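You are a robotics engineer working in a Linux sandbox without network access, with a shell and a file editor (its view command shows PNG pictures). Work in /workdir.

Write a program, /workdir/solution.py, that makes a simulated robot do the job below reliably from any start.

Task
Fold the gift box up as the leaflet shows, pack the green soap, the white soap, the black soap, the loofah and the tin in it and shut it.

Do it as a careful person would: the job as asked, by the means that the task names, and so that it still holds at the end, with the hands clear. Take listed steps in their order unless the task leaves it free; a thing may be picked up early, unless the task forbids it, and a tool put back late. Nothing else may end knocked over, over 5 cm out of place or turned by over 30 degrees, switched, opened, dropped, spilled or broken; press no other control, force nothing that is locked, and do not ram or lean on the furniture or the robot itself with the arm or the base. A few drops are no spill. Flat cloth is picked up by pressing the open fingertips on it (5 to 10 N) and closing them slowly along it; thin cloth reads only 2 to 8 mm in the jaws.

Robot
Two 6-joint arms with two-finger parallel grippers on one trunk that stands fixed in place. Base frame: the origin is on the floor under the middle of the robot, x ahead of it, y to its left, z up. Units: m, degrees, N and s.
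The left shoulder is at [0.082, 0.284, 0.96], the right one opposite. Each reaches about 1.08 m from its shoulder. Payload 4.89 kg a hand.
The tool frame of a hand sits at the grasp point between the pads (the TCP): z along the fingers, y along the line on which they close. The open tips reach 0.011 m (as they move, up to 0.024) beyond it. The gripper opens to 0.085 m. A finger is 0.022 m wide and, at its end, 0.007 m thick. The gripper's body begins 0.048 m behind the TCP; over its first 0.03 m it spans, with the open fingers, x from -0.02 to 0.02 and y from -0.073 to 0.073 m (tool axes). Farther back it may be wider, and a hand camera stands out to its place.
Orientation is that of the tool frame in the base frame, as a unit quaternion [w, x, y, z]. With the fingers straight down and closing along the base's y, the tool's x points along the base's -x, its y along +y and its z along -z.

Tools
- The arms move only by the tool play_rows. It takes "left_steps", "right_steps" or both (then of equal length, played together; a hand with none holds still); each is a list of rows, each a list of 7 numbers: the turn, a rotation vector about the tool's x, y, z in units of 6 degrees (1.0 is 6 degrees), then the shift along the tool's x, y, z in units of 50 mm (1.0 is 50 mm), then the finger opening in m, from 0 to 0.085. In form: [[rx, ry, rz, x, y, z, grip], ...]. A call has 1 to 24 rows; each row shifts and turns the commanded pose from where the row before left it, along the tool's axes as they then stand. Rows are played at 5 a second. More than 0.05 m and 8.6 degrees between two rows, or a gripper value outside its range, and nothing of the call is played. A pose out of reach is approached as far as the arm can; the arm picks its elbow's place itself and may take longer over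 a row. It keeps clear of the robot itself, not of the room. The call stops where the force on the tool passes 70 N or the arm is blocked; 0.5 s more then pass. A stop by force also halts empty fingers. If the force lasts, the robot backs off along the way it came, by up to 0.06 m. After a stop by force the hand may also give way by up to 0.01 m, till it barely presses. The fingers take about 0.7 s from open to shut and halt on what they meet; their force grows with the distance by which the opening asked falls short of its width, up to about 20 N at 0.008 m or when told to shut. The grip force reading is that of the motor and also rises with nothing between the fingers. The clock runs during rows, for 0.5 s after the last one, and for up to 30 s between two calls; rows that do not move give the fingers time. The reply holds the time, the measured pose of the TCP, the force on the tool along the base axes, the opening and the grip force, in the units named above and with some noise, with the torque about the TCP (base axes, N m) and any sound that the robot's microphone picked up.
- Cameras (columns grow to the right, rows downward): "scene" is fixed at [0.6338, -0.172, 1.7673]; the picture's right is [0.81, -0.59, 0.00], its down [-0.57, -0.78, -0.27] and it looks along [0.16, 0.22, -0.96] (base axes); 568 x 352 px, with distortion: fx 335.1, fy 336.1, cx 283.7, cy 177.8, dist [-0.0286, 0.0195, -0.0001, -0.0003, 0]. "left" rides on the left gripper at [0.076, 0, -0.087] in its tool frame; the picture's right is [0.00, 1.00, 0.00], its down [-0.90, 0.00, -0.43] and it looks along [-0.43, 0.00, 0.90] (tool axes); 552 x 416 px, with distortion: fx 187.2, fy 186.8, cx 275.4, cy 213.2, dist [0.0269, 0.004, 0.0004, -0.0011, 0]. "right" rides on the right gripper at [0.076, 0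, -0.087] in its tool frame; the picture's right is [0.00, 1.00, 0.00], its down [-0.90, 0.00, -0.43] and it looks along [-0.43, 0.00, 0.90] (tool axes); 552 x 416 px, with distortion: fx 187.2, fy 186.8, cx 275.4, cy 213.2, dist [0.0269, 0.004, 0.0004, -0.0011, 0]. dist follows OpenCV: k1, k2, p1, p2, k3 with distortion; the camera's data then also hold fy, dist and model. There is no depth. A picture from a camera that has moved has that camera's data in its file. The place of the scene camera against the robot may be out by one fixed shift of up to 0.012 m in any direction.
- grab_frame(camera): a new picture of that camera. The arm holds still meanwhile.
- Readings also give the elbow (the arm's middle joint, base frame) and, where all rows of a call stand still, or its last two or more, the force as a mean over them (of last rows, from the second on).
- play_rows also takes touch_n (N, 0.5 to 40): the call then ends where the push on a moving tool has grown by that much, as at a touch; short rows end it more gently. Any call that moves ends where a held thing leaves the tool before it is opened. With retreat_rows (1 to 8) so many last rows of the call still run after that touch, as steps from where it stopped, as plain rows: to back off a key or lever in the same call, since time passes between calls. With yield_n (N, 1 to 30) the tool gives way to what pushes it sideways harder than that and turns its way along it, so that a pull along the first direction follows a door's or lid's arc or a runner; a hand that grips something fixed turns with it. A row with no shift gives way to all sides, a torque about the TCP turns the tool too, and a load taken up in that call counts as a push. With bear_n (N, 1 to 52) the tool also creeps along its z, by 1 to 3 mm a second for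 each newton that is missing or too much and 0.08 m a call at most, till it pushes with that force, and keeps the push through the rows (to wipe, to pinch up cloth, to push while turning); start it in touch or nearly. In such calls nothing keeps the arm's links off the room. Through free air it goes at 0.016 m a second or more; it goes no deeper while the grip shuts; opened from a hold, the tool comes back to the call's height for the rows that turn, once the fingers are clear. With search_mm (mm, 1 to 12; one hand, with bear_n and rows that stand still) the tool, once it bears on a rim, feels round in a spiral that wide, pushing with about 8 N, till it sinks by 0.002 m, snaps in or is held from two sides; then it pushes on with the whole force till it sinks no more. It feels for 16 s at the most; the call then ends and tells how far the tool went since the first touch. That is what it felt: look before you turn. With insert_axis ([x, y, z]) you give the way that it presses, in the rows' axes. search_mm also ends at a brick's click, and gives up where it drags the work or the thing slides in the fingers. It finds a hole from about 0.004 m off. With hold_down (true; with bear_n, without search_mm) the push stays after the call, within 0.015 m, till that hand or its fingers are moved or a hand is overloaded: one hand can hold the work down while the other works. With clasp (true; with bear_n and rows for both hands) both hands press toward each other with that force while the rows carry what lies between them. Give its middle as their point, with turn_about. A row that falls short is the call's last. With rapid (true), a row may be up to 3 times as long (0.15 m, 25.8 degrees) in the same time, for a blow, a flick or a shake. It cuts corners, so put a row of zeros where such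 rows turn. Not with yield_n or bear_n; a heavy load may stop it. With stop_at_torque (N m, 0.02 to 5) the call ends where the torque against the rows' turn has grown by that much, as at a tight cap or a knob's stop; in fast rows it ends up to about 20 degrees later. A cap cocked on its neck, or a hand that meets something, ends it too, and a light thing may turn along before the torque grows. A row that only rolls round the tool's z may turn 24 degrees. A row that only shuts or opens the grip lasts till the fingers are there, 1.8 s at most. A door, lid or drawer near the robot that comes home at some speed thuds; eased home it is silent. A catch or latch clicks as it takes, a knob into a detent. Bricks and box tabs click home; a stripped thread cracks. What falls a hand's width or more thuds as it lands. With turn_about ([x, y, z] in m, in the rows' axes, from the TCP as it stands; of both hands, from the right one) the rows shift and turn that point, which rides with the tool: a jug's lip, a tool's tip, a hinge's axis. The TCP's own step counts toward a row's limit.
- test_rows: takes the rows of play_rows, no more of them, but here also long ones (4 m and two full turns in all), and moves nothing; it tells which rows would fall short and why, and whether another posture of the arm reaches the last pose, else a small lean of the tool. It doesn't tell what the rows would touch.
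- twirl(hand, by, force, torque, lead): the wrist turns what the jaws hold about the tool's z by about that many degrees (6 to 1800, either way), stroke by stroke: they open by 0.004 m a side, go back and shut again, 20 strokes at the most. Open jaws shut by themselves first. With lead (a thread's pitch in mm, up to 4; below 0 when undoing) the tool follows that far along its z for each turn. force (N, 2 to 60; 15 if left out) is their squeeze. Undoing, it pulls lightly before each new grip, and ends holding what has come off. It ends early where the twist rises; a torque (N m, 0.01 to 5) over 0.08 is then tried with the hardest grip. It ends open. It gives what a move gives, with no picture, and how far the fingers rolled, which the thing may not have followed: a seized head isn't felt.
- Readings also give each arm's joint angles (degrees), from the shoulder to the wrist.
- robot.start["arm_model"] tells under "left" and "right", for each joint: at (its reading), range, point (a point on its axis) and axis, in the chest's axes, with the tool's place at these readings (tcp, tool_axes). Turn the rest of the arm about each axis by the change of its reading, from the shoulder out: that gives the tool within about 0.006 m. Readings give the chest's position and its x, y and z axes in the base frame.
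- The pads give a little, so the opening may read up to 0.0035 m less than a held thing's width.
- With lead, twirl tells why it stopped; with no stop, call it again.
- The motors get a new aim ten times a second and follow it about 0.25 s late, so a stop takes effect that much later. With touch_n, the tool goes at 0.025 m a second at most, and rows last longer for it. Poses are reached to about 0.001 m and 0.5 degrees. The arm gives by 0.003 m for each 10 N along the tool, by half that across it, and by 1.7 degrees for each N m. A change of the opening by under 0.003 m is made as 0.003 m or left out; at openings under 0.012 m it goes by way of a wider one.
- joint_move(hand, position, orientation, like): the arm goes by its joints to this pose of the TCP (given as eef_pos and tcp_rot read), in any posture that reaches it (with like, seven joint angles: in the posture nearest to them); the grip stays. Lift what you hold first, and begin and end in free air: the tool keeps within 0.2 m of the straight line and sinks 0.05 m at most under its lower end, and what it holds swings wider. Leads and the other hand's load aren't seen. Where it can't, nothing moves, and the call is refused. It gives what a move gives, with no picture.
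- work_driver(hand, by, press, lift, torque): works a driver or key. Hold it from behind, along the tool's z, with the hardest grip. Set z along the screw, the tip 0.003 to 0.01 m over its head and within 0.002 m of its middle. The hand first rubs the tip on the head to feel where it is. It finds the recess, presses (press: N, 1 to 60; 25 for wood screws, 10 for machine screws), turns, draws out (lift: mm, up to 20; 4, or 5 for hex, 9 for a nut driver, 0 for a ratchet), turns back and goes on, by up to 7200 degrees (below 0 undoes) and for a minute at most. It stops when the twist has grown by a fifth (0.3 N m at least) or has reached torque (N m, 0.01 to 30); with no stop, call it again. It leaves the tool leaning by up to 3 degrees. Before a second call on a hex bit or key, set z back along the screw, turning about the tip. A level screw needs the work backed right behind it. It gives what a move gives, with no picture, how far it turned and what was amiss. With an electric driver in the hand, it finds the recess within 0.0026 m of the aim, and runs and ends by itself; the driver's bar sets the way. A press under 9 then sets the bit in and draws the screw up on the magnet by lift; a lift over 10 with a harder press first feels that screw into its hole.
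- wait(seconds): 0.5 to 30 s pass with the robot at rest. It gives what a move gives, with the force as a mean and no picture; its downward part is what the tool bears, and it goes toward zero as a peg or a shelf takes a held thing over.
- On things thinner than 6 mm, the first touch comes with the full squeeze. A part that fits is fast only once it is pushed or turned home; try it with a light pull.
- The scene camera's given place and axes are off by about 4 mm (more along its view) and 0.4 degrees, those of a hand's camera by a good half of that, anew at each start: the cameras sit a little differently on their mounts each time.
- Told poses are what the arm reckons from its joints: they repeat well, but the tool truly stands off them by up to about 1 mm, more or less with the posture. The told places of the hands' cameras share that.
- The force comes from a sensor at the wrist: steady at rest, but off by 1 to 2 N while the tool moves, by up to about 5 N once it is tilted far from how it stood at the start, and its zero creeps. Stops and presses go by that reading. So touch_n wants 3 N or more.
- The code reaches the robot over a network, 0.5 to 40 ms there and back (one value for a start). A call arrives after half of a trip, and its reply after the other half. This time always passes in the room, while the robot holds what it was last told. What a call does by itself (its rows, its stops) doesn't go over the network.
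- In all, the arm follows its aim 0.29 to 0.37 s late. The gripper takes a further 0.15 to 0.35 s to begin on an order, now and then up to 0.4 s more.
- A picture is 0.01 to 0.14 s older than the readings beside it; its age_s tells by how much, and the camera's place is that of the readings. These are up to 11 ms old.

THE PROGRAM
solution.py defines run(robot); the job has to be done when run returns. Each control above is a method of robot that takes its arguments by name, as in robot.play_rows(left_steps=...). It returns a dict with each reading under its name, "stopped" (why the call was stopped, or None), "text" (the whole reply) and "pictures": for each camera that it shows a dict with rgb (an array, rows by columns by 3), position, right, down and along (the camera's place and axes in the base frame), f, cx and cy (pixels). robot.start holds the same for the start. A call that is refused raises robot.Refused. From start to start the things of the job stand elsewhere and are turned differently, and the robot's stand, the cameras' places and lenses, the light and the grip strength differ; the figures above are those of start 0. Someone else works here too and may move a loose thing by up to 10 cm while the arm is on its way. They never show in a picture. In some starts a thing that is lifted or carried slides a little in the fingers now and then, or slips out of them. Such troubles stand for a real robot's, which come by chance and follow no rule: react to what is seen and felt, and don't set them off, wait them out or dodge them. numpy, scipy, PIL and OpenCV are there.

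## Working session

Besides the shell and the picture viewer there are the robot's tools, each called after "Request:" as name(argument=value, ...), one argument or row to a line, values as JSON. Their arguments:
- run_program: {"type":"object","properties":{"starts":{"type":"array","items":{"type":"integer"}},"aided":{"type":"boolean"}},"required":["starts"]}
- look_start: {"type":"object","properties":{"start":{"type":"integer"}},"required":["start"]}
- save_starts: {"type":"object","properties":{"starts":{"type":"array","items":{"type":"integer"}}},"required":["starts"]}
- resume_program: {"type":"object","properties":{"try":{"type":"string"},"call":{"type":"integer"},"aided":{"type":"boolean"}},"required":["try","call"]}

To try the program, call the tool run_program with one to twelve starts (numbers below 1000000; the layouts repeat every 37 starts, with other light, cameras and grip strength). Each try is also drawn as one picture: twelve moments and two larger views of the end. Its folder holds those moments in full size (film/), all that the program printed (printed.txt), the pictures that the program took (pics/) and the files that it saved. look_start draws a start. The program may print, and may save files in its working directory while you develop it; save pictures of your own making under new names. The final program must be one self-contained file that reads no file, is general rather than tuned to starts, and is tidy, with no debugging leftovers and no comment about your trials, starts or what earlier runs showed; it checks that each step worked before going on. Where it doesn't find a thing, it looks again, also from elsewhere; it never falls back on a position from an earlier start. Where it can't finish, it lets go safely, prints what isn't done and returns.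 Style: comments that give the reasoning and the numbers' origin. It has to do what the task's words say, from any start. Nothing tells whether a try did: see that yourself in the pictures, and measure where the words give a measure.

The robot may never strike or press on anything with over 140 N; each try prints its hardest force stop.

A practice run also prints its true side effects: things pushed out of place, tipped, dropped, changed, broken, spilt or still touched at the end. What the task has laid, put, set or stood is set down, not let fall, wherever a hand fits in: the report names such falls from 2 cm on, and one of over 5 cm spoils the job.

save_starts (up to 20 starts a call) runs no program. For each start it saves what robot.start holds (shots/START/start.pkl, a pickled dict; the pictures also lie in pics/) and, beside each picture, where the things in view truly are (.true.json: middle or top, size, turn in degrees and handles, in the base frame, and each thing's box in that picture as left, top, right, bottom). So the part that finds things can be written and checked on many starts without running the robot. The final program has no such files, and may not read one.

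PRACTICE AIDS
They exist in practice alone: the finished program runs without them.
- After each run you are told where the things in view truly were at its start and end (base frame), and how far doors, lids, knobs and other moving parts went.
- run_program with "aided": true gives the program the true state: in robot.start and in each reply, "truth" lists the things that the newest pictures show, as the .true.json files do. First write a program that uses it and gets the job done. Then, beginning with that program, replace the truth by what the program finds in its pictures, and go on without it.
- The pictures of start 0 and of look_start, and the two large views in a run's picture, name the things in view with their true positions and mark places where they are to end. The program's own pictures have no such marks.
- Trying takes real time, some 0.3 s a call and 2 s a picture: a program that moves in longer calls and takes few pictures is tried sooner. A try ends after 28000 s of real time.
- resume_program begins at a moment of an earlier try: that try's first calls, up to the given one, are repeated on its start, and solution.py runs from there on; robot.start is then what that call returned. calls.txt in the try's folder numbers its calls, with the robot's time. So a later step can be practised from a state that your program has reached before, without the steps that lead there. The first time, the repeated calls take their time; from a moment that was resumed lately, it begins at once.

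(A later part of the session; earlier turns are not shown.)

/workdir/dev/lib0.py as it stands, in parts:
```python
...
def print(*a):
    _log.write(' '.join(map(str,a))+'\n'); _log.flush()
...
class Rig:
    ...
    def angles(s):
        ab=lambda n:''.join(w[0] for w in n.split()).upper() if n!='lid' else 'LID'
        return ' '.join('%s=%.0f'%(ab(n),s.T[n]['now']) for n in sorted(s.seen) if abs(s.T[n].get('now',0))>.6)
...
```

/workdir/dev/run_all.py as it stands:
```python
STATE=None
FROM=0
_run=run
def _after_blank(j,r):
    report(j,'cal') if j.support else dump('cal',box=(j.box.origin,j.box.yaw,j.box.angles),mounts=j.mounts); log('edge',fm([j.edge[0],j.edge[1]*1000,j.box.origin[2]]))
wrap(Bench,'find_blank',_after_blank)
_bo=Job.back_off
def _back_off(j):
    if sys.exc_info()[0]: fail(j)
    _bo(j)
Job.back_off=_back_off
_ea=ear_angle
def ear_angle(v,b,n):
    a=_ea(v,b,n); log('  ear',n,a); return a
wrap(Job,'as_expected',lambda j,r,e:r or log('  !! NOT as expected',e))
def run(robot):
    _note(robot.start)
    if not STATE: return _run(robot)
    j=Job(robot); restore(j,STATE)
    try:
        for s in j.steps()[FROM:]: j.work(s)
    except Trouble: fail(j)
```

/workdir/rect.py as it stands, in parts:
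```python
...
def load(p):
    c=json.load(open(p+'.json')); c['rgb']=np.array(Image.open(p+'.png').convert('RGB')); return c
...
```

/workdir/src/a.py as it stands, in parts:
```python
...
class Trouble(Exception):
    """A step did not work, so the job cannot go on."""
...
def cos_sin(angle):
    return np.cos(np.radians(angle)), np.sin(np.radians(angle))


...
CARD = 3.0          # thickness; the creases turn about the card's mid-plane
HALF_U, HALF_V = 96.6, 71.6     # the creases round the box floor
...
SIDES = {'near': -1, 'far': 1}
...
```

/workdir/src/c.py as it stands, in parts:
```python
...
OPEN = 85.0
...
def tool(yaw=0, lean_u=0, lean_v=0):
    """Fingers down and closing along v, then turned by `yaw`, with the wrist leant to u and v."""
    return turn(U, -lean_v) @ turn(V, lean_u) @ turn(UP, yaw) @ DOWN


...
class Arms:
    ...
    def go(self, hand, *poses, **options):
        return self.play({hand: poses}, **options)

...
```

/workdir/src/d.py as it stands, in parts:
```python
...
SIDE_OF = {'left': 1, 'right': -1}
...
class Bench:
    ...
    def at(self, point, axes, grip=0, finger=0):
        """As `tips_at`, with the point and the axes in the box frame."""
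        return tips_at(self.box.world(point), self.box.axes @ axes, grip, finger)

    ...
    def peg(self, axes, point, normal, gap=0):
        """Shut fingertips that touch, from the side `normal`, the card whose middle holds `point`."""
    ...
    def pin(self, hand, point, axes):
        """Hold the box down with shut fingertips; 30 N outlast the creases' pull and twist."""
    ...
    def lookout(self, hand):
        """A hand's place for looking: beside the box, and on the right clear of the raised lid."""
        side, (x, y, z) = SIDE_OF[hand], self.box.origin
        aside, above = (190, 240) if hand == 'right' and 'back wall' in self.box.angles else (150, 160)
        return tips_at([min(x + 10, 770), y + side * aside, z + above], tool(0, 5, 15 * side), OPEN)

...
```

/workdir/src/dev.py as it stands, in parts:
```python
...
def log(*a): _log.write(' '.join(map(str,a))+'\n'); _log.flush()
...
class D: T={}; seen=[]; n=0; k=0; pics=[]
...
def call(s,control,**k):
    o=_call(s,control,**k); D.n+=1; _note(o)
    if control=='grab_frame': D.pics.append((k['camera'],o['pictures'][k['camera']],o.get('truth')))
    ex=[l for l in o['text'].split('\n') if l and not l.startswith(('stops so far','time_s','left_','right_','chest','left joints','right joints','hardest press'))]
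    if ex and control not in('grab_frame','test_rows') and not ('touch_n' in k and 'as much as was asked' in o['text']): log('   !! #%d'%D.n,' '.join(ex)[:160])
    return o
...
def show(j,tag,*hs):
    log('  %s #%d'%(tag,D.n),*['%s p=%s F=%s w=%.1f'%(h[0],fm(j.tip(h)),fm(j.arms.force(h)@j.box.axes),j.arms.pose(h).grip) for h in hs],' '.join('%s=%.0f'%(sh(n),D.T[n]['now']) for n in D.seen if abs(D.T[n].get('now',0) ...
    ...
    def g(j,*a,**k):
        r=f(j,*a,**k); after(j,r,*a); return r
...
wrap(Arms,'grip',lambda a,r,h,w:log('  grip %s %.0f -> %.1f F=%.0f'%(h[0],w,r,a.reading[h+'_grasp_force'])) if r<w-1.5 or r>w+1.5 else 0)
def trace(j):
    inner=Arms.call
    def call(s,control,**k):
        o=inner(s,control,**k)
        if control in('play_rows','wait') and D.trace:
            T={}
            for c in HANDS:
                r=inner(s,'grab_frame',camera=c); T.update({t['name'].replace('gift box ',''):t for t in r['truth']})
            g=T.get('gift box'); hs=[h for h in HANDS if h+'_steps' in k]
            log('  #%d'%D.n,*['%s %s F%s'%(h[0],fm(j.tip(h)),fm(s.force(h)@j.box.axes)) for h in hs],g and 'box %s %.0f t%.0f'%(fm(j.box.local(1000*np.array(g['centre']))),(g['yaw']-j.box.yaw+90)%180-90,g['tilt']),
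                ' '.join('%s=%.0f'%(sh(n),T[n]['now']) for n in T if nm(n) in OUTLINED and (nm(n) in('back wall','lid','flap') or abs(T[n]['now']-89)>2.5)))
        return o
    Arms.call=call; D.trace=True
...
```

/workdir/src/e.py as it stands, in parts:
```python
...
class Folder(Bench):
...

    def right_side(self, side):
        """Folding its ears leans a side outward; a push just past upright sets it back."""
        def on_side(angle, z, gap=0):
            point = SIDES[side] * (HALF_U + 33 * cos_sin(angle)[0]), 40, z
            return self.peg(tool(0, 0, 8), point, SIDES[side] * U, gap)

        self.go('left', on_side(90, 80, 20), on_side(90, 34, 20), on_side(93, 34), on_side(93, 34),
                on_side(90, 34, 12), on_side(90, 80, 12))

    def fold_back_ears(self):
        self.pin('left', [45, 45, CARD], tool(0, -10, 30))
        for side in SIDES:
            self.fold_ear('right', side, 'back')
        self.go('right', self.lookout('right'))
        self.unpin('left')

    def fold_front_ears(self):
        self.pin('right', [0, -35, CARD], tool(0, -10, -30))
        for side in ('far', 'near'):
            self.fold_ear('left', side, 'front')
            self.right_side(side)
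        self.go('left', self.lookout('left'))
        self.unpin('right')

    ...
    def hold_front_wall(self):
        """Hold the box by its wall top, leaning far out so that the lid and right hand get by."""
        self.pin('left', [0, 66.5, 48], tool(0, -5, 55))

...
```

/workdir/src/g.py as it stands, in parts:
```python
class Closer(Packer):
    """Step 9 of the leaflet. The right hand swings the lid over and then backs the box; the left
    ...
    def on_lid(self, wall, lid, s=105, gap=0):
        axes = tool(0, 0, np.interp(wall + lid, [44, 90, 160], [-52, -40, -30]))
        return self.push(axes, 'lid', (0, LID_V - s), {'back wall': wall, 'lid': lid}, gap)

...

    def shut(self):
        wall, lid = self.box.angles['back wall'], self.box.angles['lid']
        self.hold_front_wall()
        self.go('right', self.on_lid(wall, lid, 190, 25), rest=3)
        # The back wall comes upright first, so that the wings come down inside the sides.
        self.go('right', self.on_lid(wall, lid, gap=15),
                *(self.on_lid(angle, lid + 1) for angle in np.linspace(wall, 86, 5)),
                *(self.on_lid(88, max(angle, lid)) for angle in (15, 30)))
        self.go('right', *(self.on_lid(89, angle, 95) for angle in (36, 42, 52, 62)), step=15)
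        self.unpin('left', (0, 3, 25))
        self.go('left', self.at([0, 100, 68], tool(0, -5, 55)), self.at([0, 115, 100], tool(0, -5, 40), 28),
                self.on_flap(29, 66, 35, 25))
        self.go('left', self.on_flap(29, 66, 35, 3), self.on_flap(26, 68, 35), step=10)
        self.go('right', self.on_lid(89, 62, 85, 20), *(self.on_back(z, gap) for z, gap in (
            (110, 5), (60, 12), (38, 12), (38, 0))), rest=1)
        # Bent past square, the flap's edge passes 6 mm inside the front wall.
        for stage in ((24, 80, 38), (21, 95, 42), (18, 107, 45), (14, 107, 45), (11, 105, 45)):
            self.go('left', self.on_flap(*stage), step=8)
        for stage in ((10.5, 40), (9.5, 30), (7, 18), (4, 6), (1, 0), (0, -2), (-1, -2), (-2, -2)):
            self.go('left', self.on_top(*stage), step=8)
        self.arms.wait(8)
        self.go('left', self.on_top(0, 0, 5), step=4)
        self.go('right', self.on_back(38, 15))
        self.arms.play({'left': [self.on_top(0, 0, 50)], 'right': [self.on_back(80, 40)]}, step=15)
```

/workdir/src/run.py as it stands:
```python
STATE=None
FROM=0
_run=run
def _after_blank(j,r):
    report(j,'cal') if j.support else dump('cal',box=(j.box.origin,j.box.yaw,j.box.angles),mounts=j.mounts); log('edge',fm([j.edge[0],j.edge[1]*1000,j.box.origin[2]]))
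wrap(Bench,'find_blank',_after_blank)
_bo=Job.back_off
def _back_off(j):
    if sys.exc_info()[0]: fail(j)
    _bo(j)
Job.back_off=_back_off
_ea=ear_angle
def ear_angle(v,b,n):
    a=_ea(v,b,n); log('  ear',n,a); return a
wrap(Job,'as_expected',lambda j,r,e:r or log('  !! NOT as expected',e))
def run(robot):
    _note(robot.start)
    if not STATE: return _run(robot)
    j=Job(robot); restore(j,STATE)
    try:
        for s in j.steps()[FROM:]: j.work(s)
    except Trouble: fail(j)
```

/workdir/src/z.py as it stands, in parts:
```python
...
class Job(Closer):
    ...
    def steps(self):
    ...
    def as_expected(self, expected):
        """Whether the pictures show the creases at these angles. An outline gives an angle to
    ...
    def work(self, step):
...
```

```bash
cd /workdir && python3 - <<'E'
s=open('dev/run_all.py').read()
s=s.replace("""    try:
        for s in j.steps()[FROM:]: j.work(s)
""","""    trace(j)
    try:
        j.shut(); D.trace=False; j.as_expected(j.steps()[-1].expected)
""")
open('dev/run_shut.py','w').write(s)
E
cp dev/run_shut.py src/run.py; ./B 063_start18 302 11; python3 - <<'E'
import pickle,glob
for f in sorted(glob.glob('/workdir/runs/063_start18/d*.pkl'))[-6:-3]:
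    p=pickle.load(open(f,'rb'))
    T={}
    for c,pic,t in p['pics']:
        for x in t or []: T[x['name'].replace('gift box ','')]=x
    print(f[-12:],{n:x['now'] for n,x in T.items() if 'now' in x})
E
```

```text
d12_look.pkl {'lid flap': 65.6, 'wall top': 85.6, 'left front ear': 89.6, 'front wall': 89.4, 'inner wall': 93.5, 'right front ear': 89.6, 'lid': -0.1, 'left side': 91.6, 'right side': 90.4, 'right lid wing': 87.4, 'right back ear': 89.0, 'back wall': 40.7, 'left lid wing': 87.5, 'left back ear': 88.9}
d13_look.pkl {'left front ear': 89.6, 'wall top': 85.6, 'front wall': 89.4, 'inner wall': 93.5, 'lid flap': 65.6, 'left side': 91.6, 'right front ear': 89.6, 'left back ear': 88.9, 'right side': 90.4, 'lid': -0.1, 'left lid wing': 87.5, 'back wall': 40.7, 'right lid wing': 87.4, 'right back ear': 89.0}
8/d14_BW.pkl {'wall top': 85.7, 'inner wall': 93.3, 'front wall': 89.4, 'left front ear': 89.6, 'right front ear': 89.6, 'left side': 88.9, 'lid flap': 68.1, 'right side': 90.4, 'lid': 18.8, 'left lid wing': 77.1, 'right lid wing': 87.4}
```

Request:
resume_program(
  try="063_start18",
  call=302,
  aided=true,
)

```text
start 18: the program ran to its end; ended at 665 s after 81 calls; force stops 0; side effects: none; picture: runs/064_start18/film.png
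truly, at the start (base frame, m): gift box middle [0.844, -0.014, 0.741], turned 178.0 degrees; green soap middle [0.769, 0.252, 0.758], turned -90.0 degrees; gift box inside top [0.844, -0.016, 0.743], turned 178.0 degrees; white soap middle [0.857, 0.245, 0.758], turned -101.0 degrees; black soap middle [0.944, 0.238, 0.758], turned -89.0 degrees; loofah middle [0.913, 0.324, 0.758], turned -94.0 degrees; tin middle [0.813, 0.332, 0.758], turned -94.0 degrees; gift box right back ear middle [0.721, -0.103, 0.741], turned to 0.0 degrees (shut 90.0, open 0.0); gift box right side middle [0.725, -0.009, 0.741], turned to 0.0 degrees (shut 90.0, open 0.0); gift box right lid wing middle [0.727, -0.196, 0.741], turned to 0.0 degrees (shut 90.0, open 0.0); gift box right front ear middle [0.729, 0.087, 0.741], turned to -0.0 degrees (shut 90.0, open 0.0); gift box back wall middle [0.84, -0.108, 0.741], turned to -0.0 degrees (shut 90.0, open 0.0); gift box lid middle [0.836, -0.197, 0.741], turned to 0.0 degrees (shut 90.0, open 0.0); gift box lid flap middle [0.833, -0.282, 0.741], turned to 0.0 degrees (shut 90.0, open 0.0); gift box front wall middle [0.847, 0.08, 0.741], turned to -0.0 degrees (shut 90.0, open 0.0)
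truly, at the end (base frame, m): gift box middle [0.744, 0.028, 0.741], turned -179.0 degrees; green soap middle [0.692, 0.005, 0.752], turned -89.0 degrees; gift box inside top [0.744, 0.026, 0.743], turned -179.0 degrees; white soap middle [0.791, 0.008, 0.752], turned -88.0 degrees; black soap middle [0.707, 0.055, 0.752], turned -178.0 degrees; loofah middle [0.741, -0.003, 0.752], turned -93.0 degrees; tin middle [0.784, 0.057, 0.752], turned 177.0 degrees; gift box lid flap middle [0.746, -0.105, 0.913], turned to 67.5 degrees (shut 90.0, open 0.0); gift box wall top middle [0.742, 0.096, 0.787], turned to 85.8 degrees (shut 90.0, open 0.0); gift box front wall middle [0.742, 0.099, 0.764], turned to 89.4 degrees (shut 90.0, open 0.0); gift box inner wall middle [0.742, 0.092, 0.765], turned to 93.2 degrees (shut 90.0, open 0.0); gift box lid middle [0.746, -0.096, 0.838], turned to 21.8 degrees (shut 90.0, open 0.0); gift box right front ear middle [0.674, 0.095, 0.764], turned to 89.6 degrees (shut 90.0, open 0.0); gift box left lid wing middle [0.842, -0.08, 0.846], turned to 75.7 degrees (shut 90.0, open 0.0); gift box right lid wing middle [0.653, -0.083, 0.846], turned to 87.4 degrees (shut 90.0, open 0.0); gift box left side middle [0.84, 0.029, 0.764], turned to 88.9 degrees (shut 90.0, open 0.0)
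truly, parts that move: gift box right back ear turns from 90 (shut) to 0 (open) degrees: 0 at the start, -53.7 to 152.3 on the way, 89.1 at the end; gift box right side turns from 90 (shut) to 0 (open) degrees: 0 at the start, 0 to 153.1 on the way, 90.4 at the end; gift box right lid wing turns from 90 (shut) to 0 (open) degrees: 0 at the start, 0 to 148.6 on the way, 87.4 at the end; gift box right front ear turns from 90 (shut) to 0 (open) degrees: -0 at the start, -53.8 to 153.3 on the way, 89.6 at the end; gift box back wall turns from 90 (shut) to 0 (open) degrees: -0 at the start, -0 to 91.4 on the way, 57.3 at the end; gift box lid turns from 90 (shut) to 0 (open) degrees: 0 at the start, -0.1 to 42.9 on the way, 21.8 at the end; gift box lid flap turns from 90 (shut) to 0 (open) degrees: 0 at the start, -23.1 to 118.9 on the way, 67.5 at the end; gift box front wall turns from 90 (shut) to 0 (open) degrees: -0 at the start, -0 to 90.6 on the way, 89.4 at the end
```

```bash
cd /workdir && ./L | cut -c1-200 | head -40
```

```text
== 064_start18
  #305 l (-0.1,66.6,52.6) F(0.0,1.0,6.7) box (1.3,-0.3,0.7) -0 t0 FL=66 FS=92
  #308 l (0.3,66.2,50.9) F(-3.9,0.6,29.0) box (1.3,-0.3,0.7) -0 t0 FL=66 FS=92
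  #311 r (-0.0,-269.1,133.9) F(-0.3,1.9,-3.2) box (1.3,-0.3,0.7) -0 t0 FL=66 FS=92 LID=-0
  #314 r (-1.1,-29.0,137.1) F(0.5,-1.3,-2.3) box (1.3,-0.3,1.7) -0 t0 LID=26 FL=66
  #317 r (1.7,-3.3,113.7) F(-7.1,-32.7,36.7) box (3.3,4.7,1.7) 1 t1 LID=42 FL=66 FWG=84
  #320 l (-0.4,69.2,61.7) F(1.1,0.6,1.0) box (3.4,15.7,0.7) 1 t0 LID=43 FL=66 FWG=76
  #323 l (1.1,67.1,129.3) F(2.4,6.1,1.5) box (3.4,15.7,0.7) 1 t0 FL=48 LID=43 FWG=76 BW=91
  #326 l (0.2,52.7,101.2) F(2.6,2.8,2.3) box (4.4,15.7,0.7) 1 t0 FL=119 LID=43 FWG=75 BW=91
  #329 r (2.2,-78.0,35.4) F(-0.6,0.0,-1.7) box (4.4,16.7,0.7) 1 t0 BW=71 LID=27
  #332 l (0.7,50.1,92.9) F(0.7,0.2,0.4) box (4.4,16.7,0.7) 1 t0 BW=71 LID=27
  #335 l (-0.4,47.9,83.9) F(0.8,-0.2,0.9) box (4.4,16.7,0.7) 1 t0 BW=71 LID=27
  #338 l (0.2,45.5,76.5) F(0.8,-0.0,0.9) box (4.4,16.7,0.7) 1 t0 BW=71 LID=27
  #341 l (0.1,46.3,67.8) F(0.9,0.4,1.3) box (4.4,16.7,0.7) 1 t0 BW=71 LID=27
  #344 l (0.8,47.5,60.6) F(0.8,0.2,1.2) box (4.4,16.7,0.7) 1 t0 BW=71 LID=27
  #347 l (0.5,47.7,59.6) F(0.7,-0.2,1.1) box (4.4,16.7,0.7) 1 t0 BW=71 LID=27
  #350 l (0.5,49.6,59.7) F(0.6,-0.1,0.5) box (4.4,16.7,0.7) 1 t0 BW=71 LID=27
  #353 l (0.2,51.4,57.4) F(0.5,-0.8,0.0) box (4.4,16.7,0.7) 1 t0 BW=71 LID=27
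  #356 l (0.1,52.4,54.6) F(0.7,-1.0,-0.4) box (4.4,16.7,0.7) 1 t0 BW=71 LID=27
  #359 l (-0.2,52.3,50.6) F(1.0,-1.4,-0.7) box (4.4,17.7,0.7) 1 t0 BW=71 LID=27
  #362 l (-0.2,52.9,48.4) F(0.3,-1.3,-0.3) box (4.4,17.7,0.7) 1 t0 BW=71 LID=27
  #365 l (0.0,53.0,46.5) F(0.7,-1.6,0.0) box (4.4,17.7,0.7) 1 t0 BW=71 LID=27
  #368 l (-0.2,52.9,44.5) F(0.9,-1.5,-0.5) box (4.4,17.7,0.7) 1 t0 BW=71 LID=27
  #371 box (4.4,17.7,0.7) 1 t0 BW=71 LID=27
  #374 l (-0.1,53.0,52.9) F(0.7,-1.7,-0.4) box (4.4,17.7,0.7) 1 t0 BW=71 LID=27
  #377 r (2.6,-92.9,35.5) F(-0.6,0.1,-2.2) box (4.4,17.7,0.7) 1 t0 BW=65 LID=26
  #380 l (-0.1,53.0,98.6) F(0.6,-1.2,-0.9) r (3.2,-117.4,77.2) F(-0.3,0.9,-2.4) box (4.4,17.7,0.7) 1 t0 LID=24 FL=68 BW=57 FWG=76
BW #383 t=665 box=(743.4,27.7) 1.2 err=(-0.6,-0.0) -0.5 sh=0.91 FS=92 NS=92 FW=89/89 BW=50 LID=21/22 NWG=89/87 FWG=89/76 FL=71/68
  !! NOT as expected {'back wall': 88, 'lid': 92, 'flap': 87}
```

```bash
cd /workdir && cat > dev/ang.py <<'E'
import pickle,glob,sys
for r in sys.argv[1:]:
  for d in sorted(glob.glob('/workdir/runs/%s*'%r)):
    T={}
    for f in sorted(glob.glob(d+'/d*.pkl')):
        if f.endswith('BW.pkl') and 'left side' in T and 'lid flap' in T and T['lid flap']['now']>30: break
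        for c,pic,t in pickle.load(open(f,'rb'))['pics']:
            for x in t or []: T[x['name'].replace('gift box ','')]=x
    print(d.split('/')[-1],' '.join('%s=%.1f'%(k,T[n]['now']) for k,n in dict(FS='left side',NS='right side',FWG='left lid wing',NWG='right lid wing',FFE='left front ear',FBE='left back ear',NBE='right back ear',WT='wall top',IW='inner wall').items() if n in T))
E
python3 dev/ang.py 055 063; for d in runs/063*; do grep -E "^edge|^FS|^NS|^NBE" $d/log.txt | sed -E 's/#[0-9]+ t=[0-9]+ box=\S+ \S+//; s/sh=\S+//' | tr '\n' ' '; echo; done
```

```text
055_start10 FS=90.7 NS=90.4 FWG=86.8 NWG=86.5 FFE=89.6 FBE=88.4 NBE=88.8 WT=86.4 IW=92.7
055_start11 FS=90.4 NS=90.3 FWG=87.7 NWG=87.6 FFE=89.6 FBE=88.2 NBE=89.0 WT=88.7 IW=90.4
055_start12 FS=91.6 NS=90.0 FWG=86.6 NWG=86.5 FFE=89.6 FBE=87.7 NBE=90.3 WT=88.5 IW=90.6
055_start13 FS=89.7 NS=90.2 FWG=87.4 NWG=87.3 FFE=89.6 FBE=88.2 NBE=89.5 WT=88.9 IW=90.1
055_start14 FS=90.9 NS=90.4 FWG=87.5 NWG=87.4 FFE=89.6 FBE=88.8 NBE=89.5 WT=86.2 IW=92.9
055_start15 FS=90.0 NS=90.9 FWG=87.3 NWG=87.4 FFE=89.6 FBE=88.6 NBE=88.9 WT=86.0 IW=93.1
055_start16 FS=90.8 NS=90.5 FWG=87.6 NWG=87.4 FFE=89.6 FBE=88.4 NBE=88.8 WT=90.4 IW=88.7
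055_start17 FS=89.9 NS=90.2 FWG=87.6 NWG=86.8 FFE=89.6 FBE=88.5 NBE=88.4 WT=87.9 IW=91.1
063_start12 FS=90.5 NS=90.2 FWG=86.8 NWG=87.0 FFE=89.6 FBE=87.6 NBE=89.8 WT=87.7 IW=91.4
063_start18 FS=91.6 NS=90.4 FWG=87.5 NWG=87.4 FFE=89.6 FBE=88.9 NBE=89.0 WT=85.6 IW=93.5
063_start19 FS=90.0 NS=90.3 FWG=86.4 NWG=86.6 FFE=89.6 FBE=88.3 NBE=89.7 WT=86.9 IW=92.2
063_start20 FS=90.1 NS=90.2 FWG=87.6 NWG=87.5 FFE=89.6 FBE=88.4 NBE=88.9 WT=87.2 IW=91.9
063_start21 FS=91.2 NS=90.4 FWG=87.4 NWG=87.8 FFE=89.6 FBE=87.5 NBE=90.1 WT=90.6 IW=88.5
063_start22 FS=90.2 NS=90.2 FWG=87.5 NWG=87.5 FFE=89.6 FBE=88.1 NBE=89.8 WT=87.2 IW=91.8
063_start23 FS=90.5 NS=90.3 FWG=87.3 NWG=87.0 FFE=89.6 FBE=88.4 NBE=89.4 WT=89.0 IW=90.1
063_start24 FS=90.7 NS=90.3 FWG=87.6 NWG=87.1 FFE=89.6 FBE=88.3 NBE=89.3 WT=87.3 IW=91.8
063_start25 FS=90.3 NS=90.3 FWG=87.7 NWG=87.7 FFE=89.6 FBE=87.9 NBE=90.0 WT=88.9 IW=90.2
063_start26 FS=90.3 NS=89.6 FWG=87.5 NWG=87.6 FFE=89.6 FBE=87.8 NBE=89.7 WT=86.0 IW=93.1
edge (625.1,0.5,740.1) FS  err=(-1.0,0.2) -0.0  FS=93 NS  err=(-0.6,0.2) -0.0  FS=93 NS=92 NBE  err=(-0.5,0.2) -0.0  FS=90 NS=88 
edge (625.8,-0.0,740.3) FS  err=(-0.4,1.1) 0.1  FS=93 NS  err=(0.3,0.7) -0.0  FS=94 NS=91 NBE  err=(0.1,1.0) -0.1  FS=90 NS=88 
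edge (625.6,-4.1,739.9) FS  err=(-0.5,0.7) 0.2  FS=91 NS  err=(-0.1,0.9) 0.3  FS=91 NS=92 NBE  err=(-0.2,0.6) -0.1  FS=88 NS=89 
edge (625.1,-1.3,740.1) FS  err=(-0.9,0.6) 0.2  FS=93 NS  err=(-0.4,0.9) 0.0  FS=93 NS=92 NBE  err=(-0.5,0.2) 0.2  FS=90 NS=88 
edge (626.4,6.6,740.0) FS  err=(-0.6,-0.4) -0.3  FS=93 NS  err=(-0.2,-0.4) -0.4  FS=93 NS=91 NFE=-30/-26 NBE=-30/-26 NBE  err=(-0.3,-0.4) -0.5  FS=90 NS=88 
edge (625.9,-2.3,739.5) FS  err=(-0.3,1.0) 0.2  FS=92 NS  err=(-0.4,1.0) 0.2  FS=92 NS=92 NBE  err=(-0.4,1.0) 0.4  FS=89 NS=89 
edge (625.7,-1.1,740.0) FS  err=(-0.3,0.7) 0.0  FS=92 NS  err=(-0.3,1.2) 0.1  FS=92 NS=93 NBE  err=(-0.4,0.6) 0.2  FS=89 NS=89 
edge (626.2,3.5,739.5) FS  err=(-0.0,-0.0) -0.1  FS=93 NS  err=(-0.3,0.2) -0.0  FS=92 NS=92 NBE  err=(-0.1,-0.1) -0.2  FS=89 NS=90 
edge (626.3,-0.5,739.8) FS  err=(0.3,0.8) 0.0  FS=92 NS  err=(0.0,0.6) 0.1  FS=92 NS=92 NBE  err=(-0.2,0.8) 0.0  FS=89 NS=89 
edge (675.4,-3.8,740.2) FS  err=(-0.3,1.1) 0.2  FS=93 NS  err=(0.0,1.1) 0.3  FS=93 NS=90 NBE  err=(-0.4,1.2) 0.2  FS=89 NS=86 
```

```bash
cd /workdir && python3 - <<'E'
s=open('dev/run_all.py').read()
s=s.replace("""    try:
        for s in j.steps()[FROM:]: j.work(s)
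""","""    def sides():
        j.go('left',j.at([0,10,150],tool(-90),OPEN),rest=2)
        T={t['name'].replace('gift box ',''):t.get('now') for t in j.arms.call('grab_frame',camera='left')['truth']}
        log('   sides',[T.get(n) for n in('left side','right side','wall top','inner wall','left back ear','right back ear')])
    try:
        sides()
        j.pin('right', [0, -35, CARD], tool(0, -10, -30))
        for ang in (89,87.5,86,84):
          for side in ('far','near'):
            def on(angle,z,gap=0):
                return j.peg(tool(0,0,8),(SIDES[side]*(HALF_U+33*cos_sin(angle)[0]),30,z),-SIDES[side]*U,gap)
            j.go('left',on(90,80,12),on(90,34,12),on(ang,34),rest=3); show(j,'%s %s'%(side,ang),'left')
            j.go('left',on(90,34,8),on(90,80,8))
          j.go('left',j.at([0,70,150],tool(-90,0,10),OPEN),rest=2)
          T={t['name'].replace('gift box ',''):t.get('now') for t in j.arms.call('grab_frame',camera='left')['truth']}
          log('   sides',[T.get(n) for n in('left side','right side','wall top','inner wall','left back ear','right back ear')])
          j.go('left',j.at([0,70,150],tool(0,0,10)))
""")
open('src/run.py','w').write(s)
E
./B 063_start18 110 11
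```

```text
(no output)
```

Request:
resume_program(
  try="063_start18",
  call=110,
  aided=true,
)

```text
start 18: the program ran to its end; ended at 314 s after 32 calls; force stops 0; side effects: gift box is still touched; picture: runs/065_start18/film.png
truly, at the start (base frame, m): gift box middle [0.844, -0.014, 0.741], turned 178.0 degrees; green soap middle [0.769, 0.252, 0.758], turned -90.0 degrees; gift box inside top [0.844, -0.016, 0.743], turned 178.0 degrees; white soap middle [0.857, 0.245, 0.758], turned -101.0 degrees; black soap middle [0.944, 0.238, 0.758], turned -89.0 degrees; loofah middle [0.913, 0.324, 0.758], turned -94.0 degrees; tin middle [0.813, 0.332, 0.758], turned -94.0 degrees; gift box right back ear middle [0.721, -0.103, 0.741], turned to 0.0 degrees (shut 90.0, open 0.0); gift box right side middle [0.725, -0.009, 0.741], turned to 0.0 degrees (shut 90.0, open 0.0); gift box right lid wing middle [0.727, -0.196, 0.741], turned to 0.0 degrees (shut 90.0, open 0.0); gift box right front ear middle [0.729, 0.087, 0.741], turned to -0.0 degrees (shut 90.0, open 0.0); gift box back wall middle [0.84, -0.108, 0.741], turned to -0.0 degrees (shut 90.0, open 0.0); gift box lid middle [0.836, -0.197, 0.741], turned to 0.0 degrees (shut 90.0, open 0.0); gift box lid flap middle [0.833, -0.282, 0.741], turned to 0.0 degrees (shut 90.0, open 0.0); gift box front wall middle [0.847, 0.08, 0.741], turned to -0.0 degrees (shut 90.0, open 0.0)
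truly, at the end (base frame, m): gift box middle [0.693, -0.064, 0.741], turned -179.0 degrees; green soap middle [0.769, 0.252, 0.758], turned -90.0 degrees; gift box inside top [0.693, -0.065, 0.743], turned -179.0 degrees; white soap middle [0.857, 0.245, 0.758], turned -101.0 degrees; black soap middle [0.944, 0.238, 0.758], turned -89.0 degrees; loofah middle [0.913, 0.324, 0.758], turned -94.0 degrees; tin middle [0.813, 0.332, 0.758], turned -94.0 degrees; gift box back wall middle [0.695, -0.158, 0.741], turned to 0.1 degrees (shut 90.0, open 0.0); gift box right back ear middle [0.623, -0.134, 0.764], turned to 89.0 degrees (shut 90.0, open 0.0); gift box left back ear middle [0.766, -0.131, 0.764], turned to 88.9 degrees (shut 90.0, open 0.0); gift box right side middle [0.596, -0.065, 0.764], turned to 88.8 degrees (shut 90.0, open 0.0); gift box left side middle [0.79, -0.062, 0.764], turned to 88.8 degrees (shut 90.0, open 0.0); gift box inner wall middle [0.692, 0.001, 0.765], turned to 94.2 degrees (shut 90.0, open 0.0); gift box wall top middle [0.692, 0.005, 0.787], turned to 84.9 degrees (shut 90.0, open 0.0); gift box front wall middle [0.692, 0.008, 0.764], turned to 89.4 degrees (shut 90.0, open 0.0); gift box right front ear middle [0.623, 0.003, 0.765], turned to 89.8 degrees (shut 90.0, open 0.0)
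truly, parts that move: gift box right back ear turns from 90 (shut) to 0 (open) degrees: 0 at the start, -53.7 to 152.3 on the way, 89 at the end; gift box right side turns from 90 (shut) to 0 (open) degrees: 0 at the start, 0 to 153.1 on the way, 88.8 at the end; gift box right lid wing turns from 90 (shut) to 0 (open) degrees: 0 at the start, 0 to 0.1 on the way, 0.1 at the end; gift box right front ear turns from 90 (shut) to 0 (open) degrees: -0 at the start, -53.8 to 153.3 on the way, 89.8 at the end; gift box back wall turns from 90 (shut) to 0 (open) degrees: -0 at the start, -0 to 0.1 on the way, 0.1 at the end; gift box lid turns from 90 (shut) to 0 (open) degrees: 0 at the start, 0 to 0 on the way, 0 at the end; gift box lid flap turns from 90 (shut) to 0 (open) degrees: 0 at the start, 0 to 0.1 on the way, 0.1 at the end; gift box front wall turns from 90 (shut) to 0 (open) degrees: -0 at the start, -0 to 90.6 on the way, 89.4 at the end
```

```bash
cd /workdir && ./L | cut -c1-200 | head -40
```

```text
== 065_start18
   sides [91.7, 90.5, 84.9, 94.2, None, 89.0]
  far 89 #115 l p=(83.7,30.0,34.9) F=(-1.6,-1.5,0.6) w=0.0 FS=91 WT=85 IW=94
  near 89 #117 l p=(-83.3,29.0,34.1) F=(3.3,-2.1,0.3) w=0.0 WT=85 IW=94 FS=91
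   sides [91.1, 89.9, 84.9, 94.2, 88.9, 89.0]
  far 87.5 #122 l p=(85.2,29.5,33.4) F=(-2.5,0.1,1.1) w=0.0 FS=90 WT=85 IW=94
  near 87.5 #124 l p=(-83.4,29.5,34.4) F=(2.9,-0.4,0.4) w=0.0 WT=85 IW=94 FS=90
   sides [89.6, 89.3, 84.9, 94.2, 88.9, 89.0]
  far 86 #129 l p=(85.8,29.4,33.7) F=(-2.8,0.6,0.8) w=0.0 FS=89 WT=85 IW=94
  near 86 #131 l p=(-83.9,29.6,34.4) F=(5.8,-0.3,0.6) w=0.0 WT=85 IW=94 FS=89
   sides [88.9, 88.8, 84.9, 94.2, 88.9, 89.0]
  far 84 #136 l p=(85.6,29.1,34.1) F=(-6.5,0.2,2.2) w=0.0 FS=89 WT=85 IW=94
  near 84 #138 l p=(-84.0,29.5,34.6) F=(9.4,-1.9,0.5) w=0.0 WT=85 IW=94 FS=89
   sides [88.8, 88.8, 84.9, 94.2, 88.9, 89.0]
```

```bash
cd /workdir && python3 - <<'E'
def sub(f,a,b):
    s=open(f).read(); assert s.count(a)==1,(f,a); open(f,'w').write(s.replace(a,b))
s=open('src/e.py').read()
i=s.index('    def right_side'); k=s.index('    def fold_back_ears')
s=s[:i]+'''    def set_side(self, hand, side, angle):
        """A crease sticks within a few degrees of its rest, so a small push past upright sets
        a side in (to an angle over 90) or out."""
        def on_side(angle_now, z, gap=0):
            point = SIDES[side] * (HALF_U + 33 * cos_sin(angle_now)[0]), 40, z
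            return self.peg(tool(0, 0, 8 * SIDE_OF[hand]), point, np.sign(angle - 90) * SIDES[side] * U, gap)

        self.go(hand, on_side(90, 80, 20), on_side(90, 34, 20), on_side(angle, 34), on_side(angle, 34),
                on_side(90, 34, 12), on_side(90, 80, 12))

'''+s[k:]
s=s.replace("            self.right_side(side)\n","            self.set_side('left', side, 93)     # folding its ears has leant it outward\n")
open('src/e.py','w').write(s)
sub('src/g.py',"""    def shut(self):
        wall, lid = self.box.angles['back wall'], self.box.angles['lid']
        self.hold_front_wall()
        self.go('right', self.on_lid(wall, lid, 190, 25), rest=3)
""","""    def spread_sides(self):
        \"\"\"The wings clear upright sides by only 0.5 mm, so the sides are pushed out as far as their
        front ears allow, which is about 1 mm.\"\"\"
        above = self.at([0, 20, 240], tool(0, 0, -12))
        self.go('right', above)
        for side in SIDES:
            self.set_side('right', side, 85)
        self.go('right', above, self.lookout('right')._replace(grip=0))

    def shut(self):
        wall, lid = self.box.angles['back wall'], self.box.angles['lid']
        self.hold_front_wall()
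        self.spread_sides()
        self.go('right', self.on_lid(wall, lid, 190, 25), rest=3)
""")
sub('src/g.py',"""        self.go('right', *(self.on_lid(89, angle, 95) for angle in (36, 42, 52, 62)), step=15)
""","""        if not self.go('right', *(self.on_lid(89, angle, 95) for angle in (36, 42, 52, 62)), touch_n=10):
            raise Trouble('a wing caught on its side')
""")
E
cp dev/run_shut.py src/run.py; ./B 063_start18 302 11
```

```text
(no output)
```

Request:
resume_program(
  try="063_start18",
  call=302,
  aided=true,
)

```text
start 18: the program ran to its end; ended at 677 s after 93 calls; force stops 0; side effects: none; picture: runs/066_start18/film.png
truly, at the start (base frame, m): gift box middle [0.844, -0.014, 0.741], turned 178.0 degrees; green soap middle [0.769, 0.252, 0.758], turned -90.0 degrees; gift box inside top [0.844, -0.016, 0.743], turned 178.0 degrees; white soap middle [0.857, 0.245, 0.758], turned -101.0 degrees; black soap middle [0.944, 0.238, 0.758], turned -89.0 degrees; loofah middle [0.913, 0.324, 0.758], turned -94.0 degrees; tin middle [0.813, 0.332, 0.758], turned -94.0 degrees; gift box right back ear middle [0.721, -0.103, 0.741], turned to 0.0 degrees (shut 90.0, open 0.0); gift box right side middle [0.725, -0.009, 0.741], turned to 0.0 degrees (shut 90.0, open 0.0); gift box right lid wing middle [0.727, -0.196, 0.741], turned to 0.0 degrees (shut 90.0, open 0.0); gift box right front ear middle [0.729, 0.087, 0.741], turned to -0.0 degrees (shut 90.0, open 0.0); gift box back wall middle [0.84, -0.108, 0.741], turned to -0.0 degrees (shut 90.0, open 0.0); gift box lid middle [0.836, -0.197, 0.741], turned to 0.0 degrees (shut 90.0, open 0.0); gift box lid flap middle [0.833, -0.282, 0.741], turned to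 0.0 degrees (shut 90.0, open 0.0); gift box front wall middle [0.847, 0.08, 0.741], turned to -0.0 degrees (shut 90.0, open 0.0)
truly, at the end (base frame, m): gift box inside top [0.742, 0.012, 0.743], turned -180.0 degrees; gift box wall top middle [0.742, 0.082, 0.787], turned to 85.7 degrees (shut 90.0, open 0.0); gift box front wall middle [0.742, 0.085, 0.764], turned to 89.4 degrees (shut 90.0, open 0.0); gift box inner wall middle [0.742, 0.078, 0.765], turned to 93.4 degrees (shut 90.0, open 0.0); gift box lid flap middle [0.742, 0.075, 0.766], turned to 88.1 degrees (shut 90.0, open 0.0); gift box lid middle [0.742, 0.008, 0.786], turned to 91.8 degrees (shut 90.0, open 0.0); gift box left side middle [0.838, 0.014, 0.764], turned to 90.9 degrees (shut 90.0, open 0.0); gift box right lid wing middle [0.649, 0.01, 0.769], turned to 87.5 degrees (shut 90.0, open 0.0); goods board middle [0.859, 0.283, 0.744], turned -94.0 degrees; gift box right side middle [0.645, 0.013, 0.764], turned to 89.2 degrees (shut 90.0, open 0.0); gift box back wall middle [0.742, -0.058, 0.764], turned to 89.0 degrees (shut 90.0, open 0.0)
truly, parts that move: gift box right back ear turns from 90 (shut) to 0 (open) degrees: 0 at the start, 0 to 90.1 on the way, 89.5 at the end; gift box right side turns from 90 (shut) to 0 (open) degrees: 0 at the start, 0 to 90.4 on the way, 89.2 at the end; gift box right lid wing turns from 90 (shut) to 0 (open) degrees: 0 at the start, 0 to 87.5 on the way, 87.5 at the end; gift box right front ear turns from 90 (shut) to 0 (open) degrees: -0 at the start, -0 to 89.6 on the way, 89.6 at the end; gift box back wall turns from 90 (shut) to 0 (open) degrees: -0 at the start, -0 to 90.6 on the way, 89 at the end; gift box lid turns from 90 (shut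) to 0 (open) degrees: 0 at the start, -0.1 to 91.8 on the way, 91.8 at the end; gift box lid flap turns from 90 (shut) to 0 (open) degrees: 0 at the start, 0 to 109.2 on the way, 88.1 at the end; gift box front wall turns from 90 (shut) to 0 (open) degrees: -0 at the start, -0 to 89.4 on the way, 89.4 at the end
```

```bash
cd /workdir && ./L | cut -c1-200 | head -40
```

```text
== 066_start18
  #305 l (-0.6,66.6,52.7) F(-0.2,0.8,6.7) box (1.3,-0.3,0.7) -0 t0 FL=66 FS=92
  #308 l (-0.8,66.5,51.1) F(-4.5,0.7,29.3) box (1.3,-0.3,0.7) -0 t0 FL=66 FS=92
  #311 r (-1.7,20.6,240.2) F(-0.5,0.2,-1.5) box (1.3,-0.3,0.7) -0 t0 FS=92 BW=41
  #314 r (-73.0,38.5,80.0) F(-0.4,0.2,-1.1) box (1.3,-0.3,0.7) -0 t0 FS=92 BW=41
  #317 r (71.3,39.7,79.5) F(-1.0,0.2,-0.7) box (1.3,-0.3,0.7) -0 t0 BW=41
  #320 r (8.0,-186.7,227.8) F(-0.9,0.3,-2.0) box (1.3,-0.3,0.7) -0 t0 FL=66 LID=-0
  #323 r (-0.1,-268.3,134.3) F(-1.0,1.6,-2.9) box (1.3,-0.3,0.7) -0 t0 FL=66 LID=-0
  #326 r (-0.3,-28.5,137.8) F(-0.8,-0.8,-2.5) box (1.3,-0.3,1.7) -0 t0 FL=66 LID=26 BW=91
  #329 r (-0.8,9.6,93.6) F(-1.1,-0.7,-1.7) box (1.3,-0.3,1.7) -0 t0 LID=60 FL=66 BW=91
  #332 l (-1.0,69.1,63.7) F(0.6,0.4,0.8) box (1.3,-0.3,0.7) -0 t0 LID=60 FL=66 BW=90
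  #335 l (0.3,65.1,127.4) F(1.0,-0.1,0.2) box (1.3,0.7,0.7) -0 t0 LID=60 FL=66 BW=90
  #338 l (0.7,51.9,100.3) F(1.2,0.7,1.9) box (1.3,0.7,0.7) -0 t0 FL=76 LID=63 BW=90
  #341 r (2.8,-78.2,36.0) F(-0.4,-1.8,-2.1) box (2.3,1.7,0.7) -0 t0 FL=78 BW=90 LID=62
  #344 l (0.2,51.3,94.0) F(1.0,1.4,2.4) box (2.3,1.7,0.7) -0 t0 FL=88 BW=90 LID=64
  #347 l (0.1,49.0,84.7) F(1.5,2.5,2.4) box (1.3,1.7,0.7) -0 t0 FL=100 BW=90 LID=67
  #350 l (0.1,46.9,77.4) F(1.6,3.7,3.2) box (1.3,1.7,0.7) -0 t0 FL=109 BW=90 LID=71
  #353 l (0.2,47.8,68.3) F(1.2,2.8,2.5) box (2.3,1.7,0.7) -0 t0 FL=109 BW=90 LID=75
  #356 l (0.2,49.1,62.8) F(0.6,3.4,6.9) box (2.3,1.7,0.7) -0 t0 FL=108 BW=90 LID=77
  #359 l (0.7,48.7,61.4) F(-0.2,4.0,4.4) box (2.3,1.7,0.7) -0 t0 FL=106 BW=90 LID=78
  #362 l (0.3,50.8,60.6) F(1.4,3.4,2.1) box (2.3,1.7,0.7) -0 t0 FL=97 BW=90 LID=80
  #365 l (0.7,52.2,58.0) F(0.8,-1.0,0.8) box (2.3,2.7,0.7) -0 t0 FL=95 BW=90 LID=83
  #368 l (0.9,52.6,54.5) F(0.9,-1.2,1.1) box (2.3,2.7,0.7) -0 t0 BW=89 FL=92 LID=88
  #371 l (0.6,53.3,50.2) F(1.0,-0.6,1.8) box (2.3,3.7,0.7) -0 t0 BW=89 FL=89 LID=91
  #374 l (0.7,53.5,49.6) F(0.4,-1.6,3.6) box (2.3,3.7,0.7) -0 t0 BW=89 FL=89 LID=91
  #377 l (0.7,53.4,49.3) F(-0.5,-1.2,7.9) box (2.3,3.7,0.7) -0 t0 BW=89 FL=88 LID=92
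  #380 l (0.7,53.5,49.1) F(-0.8,-1.0,9.9) box (2.3,3.7,0.7) -0 t0 BW=89 FL=88 LID=92
  #383 box (2.3,3.7,0.7) -0 t0 BW=89 FL=88 LID=92
  #386 l (0.6,52.9,53.4) F(0.3,-1.5,-0.8) box (2.3,3.7,0.7) -0 t0 BW=89 FL=88 LID=92
  #389 r (3.3,-92.8,36.0) F(-0.4,0.8,-2.1) box (2.3,3.7,0.7) -0 t0 BW=89 FL=88 LID=92
  #392 l (0.4,53.1,98.2) F(0.3,-1.2,-1.1) r (2.4,-117.7,78.1) F(-0.7,0.7,-2.0) box (2.3,3.7,0.7) -0 t0 LID=92 FL=88 BW=89
BW #395 t=677 box=(742.2,14.1) 0.3 err=(0.0,0.4) 0.1 sh=0.94 FS=93/91 NS=92 FW=89/89 BW=89 LID=89/92 NWG=89/88 FWG=90/88 FL=87/88
```

```bash
cd /workdir && sed -i "s/self.set_side('right', side, 85)/self.set_side('right', side, 83)/" src/g.py && python3 - <<'E'
s=open('dev/run_all.py').read()
s+='''
_sp=Closer.spread_sides
def _spread(j):
    D.sp=getattr(D,'sp',0)+1
    if D.sp>1: _sp(j)
Closer.spread_sides=_spread
'''
open('src/run.py','w').write(s)
E
./B 063_start18 302 11
```

```text
(no output)
```

Request:
resume_program(
  try="063_start18",
  call=302,
  aided=true,
)

```text
start 18: the program ran to its end; ended at 701 s after 45 calls; force stops 0; side effects: none; picture: runs/067_start18/film.png
truly, at the start (base frame, m): gift box middle [0.844, -0.014, 0.741], turned 178.0 degrees; green soap middle [0.769, 0.252, 0.758], turned -90.0 degrees; gift box inside top [0.844, -0.016, 0.743], turned 178.0 degrees; white soap middle [0.857, 0.245, 0.758], turned -101.0 degrees; black soap middle [0.944, 0.238, 0.758], turned -89.0 degrees; loofah middle [0.913, 0.324, 0.758], turned -94.0 degrees; tin middle [0.813, 0.332, 0.758], turned -94.0 degrees; gift box right back ear middle [0.721, -0.103, 0.741], turned to 0.0 degrees (shut 90.0, open 0.0); gift box right side middle [0.725, -0.009, 0.741], turned to 0.0 degrees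 (shut 90.0, open 0.0); gift box right lid wing middle [0.727, -0.196, 0.741], turned to 0.0 degrees (shut 90.0, open 0.0); gift box right front ear middle [0.729, 0.087, 0.741], turned to -0.0 degrees (shut 90.0, open 0.0); gift box back wall middle [0.84, -0.108, 0.741], turned to -0.0 degrees (shut 90.0, open 0.0); gift box lid middle [0.836, -0.197, 0.741], turned to 0.0 degrees (shut 90.0, open 0.0); gift box lid flap middle [0.833, -0.282, 0.741], turned to 0.0 degrees (shut 90.0, open 0.0); gift box front wall middle [0.847, 0.08, 0.741], turned to -0.0 degrees (shut 90.0, open 0.0)
truly, at the end (base frame, m): gift box inside top [0.74, 0.033, 0.743], turned -179.0 degrees; gift box wall top middle [0.739, 0.104, 0.787], turned to 86.2 degrees (shut 90.0, open 0.0); gift box front wall middle [0.739, 0.107, 0.764], turned to 89.3 degrees (shut 90.0, open 0.0); gift box inner wall middle [0.739, 0.1, 0.765], turned to 92.9 degrees (shut 90.0, open 0.0); gift box lid flap middle [0.739, 0.097, 0.766], turned to 89.8 degrees (shut 90.0, open 0.0); gift box lid middle [0.741, 0.03, 0.786], turned to 90.5 degrees (shut 90.0, open 0.0); goods board middle [0.859, 0.283, 0.744], turned -94.0 degrees; gift box left side middle [0.837, 0.037, 0.764], turned to 89.1 degrees (shut 90.0, open 0.0); gift box right lid wing middle [0.648, 0.031, 0.769], turned to 87.5 degrees (shut 90.0, open 0.0); gift box right side middle [0.644, 0.033, 0.764], turned to 89.1 degrees (shut 90.0, open 0.0); gift box back wall middle [0.742, -0.036, 0.764], turned to 90.3 degrees (shut 90.0, open 0.0)
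truly, parts that move: gift box right back ear turns from 90 (shut) to 0 (open) degrees: 0 at the start, 0 to 90.3 on the way, 89.8 at the end; gift box right side turns from 90 (shut) to 0 (open) degrees: 0 at the start, 0 to 90.4 on the way, 89.1 at the end; gift box right lid wing turns from 90 (shut) to 0 (open) degrees: 0 at the start, 0 to 87.5 on the way, 87.5 at the end; gift box right front ear turns from 90 (shut) to 0 (open) degrees: -0 at the start, -0 to 89.6 on the way, 89.6 at the end; gift box back wall turns from 90 (shut) to 0 (open) degrees: -0 at the start, -0 to 90.6 on the way, 90.3 at the end; gift box lid turns from 90 (shut) to 0 (open) degrees: 0 at the start, -0.1 to 90.5 on the way, 90.5 at the end; gift box lid flap turns from 90 (shut) to 0 (open) degrees: 0 at the start, 0 to 109.6 on the way, 89.8 at the end; gift box front wall turns from 90 (shut) to 0 (open) degrees: -0 at the start, -0 to 89.4 on the way, 89.3 at the end
Trying to shut the lid: a wing caught on its side.
```

```bash
cd /workdir && ./L | cut -c1-200 | head -40
```

```text
== 067_start18
<run_path>.Trouble: a wing caught on its side ['work', 'shut']
  fail #307 l p=(-0.5,66.6,51.0) F=(-3.3,0.7,29.0) w=0.0 r p=(-1.0,-10.0,114.7) F=(-1.2,-2.5,-0.5) w=0.0 LID=42 FWG=87 BW=91
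BW #314 t=637 box=(738.9,32.7) 1.1 err=(-0.6,0.2) 0.1 sh=0.95 FS=93/92 NS=92 FW=89/89 BW=44 LID=21/18 NWG=89/87 FWG=88/87 FL=67/66
BW #347 t=701 box=(740.2,35.5) 1.1 err=(-0.0,0.3) 0.1 sh=0.90 FS=92/89 NS=91 FW=89/89 BW=90 LID=87/90 NWG=89/88 FWG=88/88 FL=87/90
Trying to shut the lid: a wing caught on its side.
```

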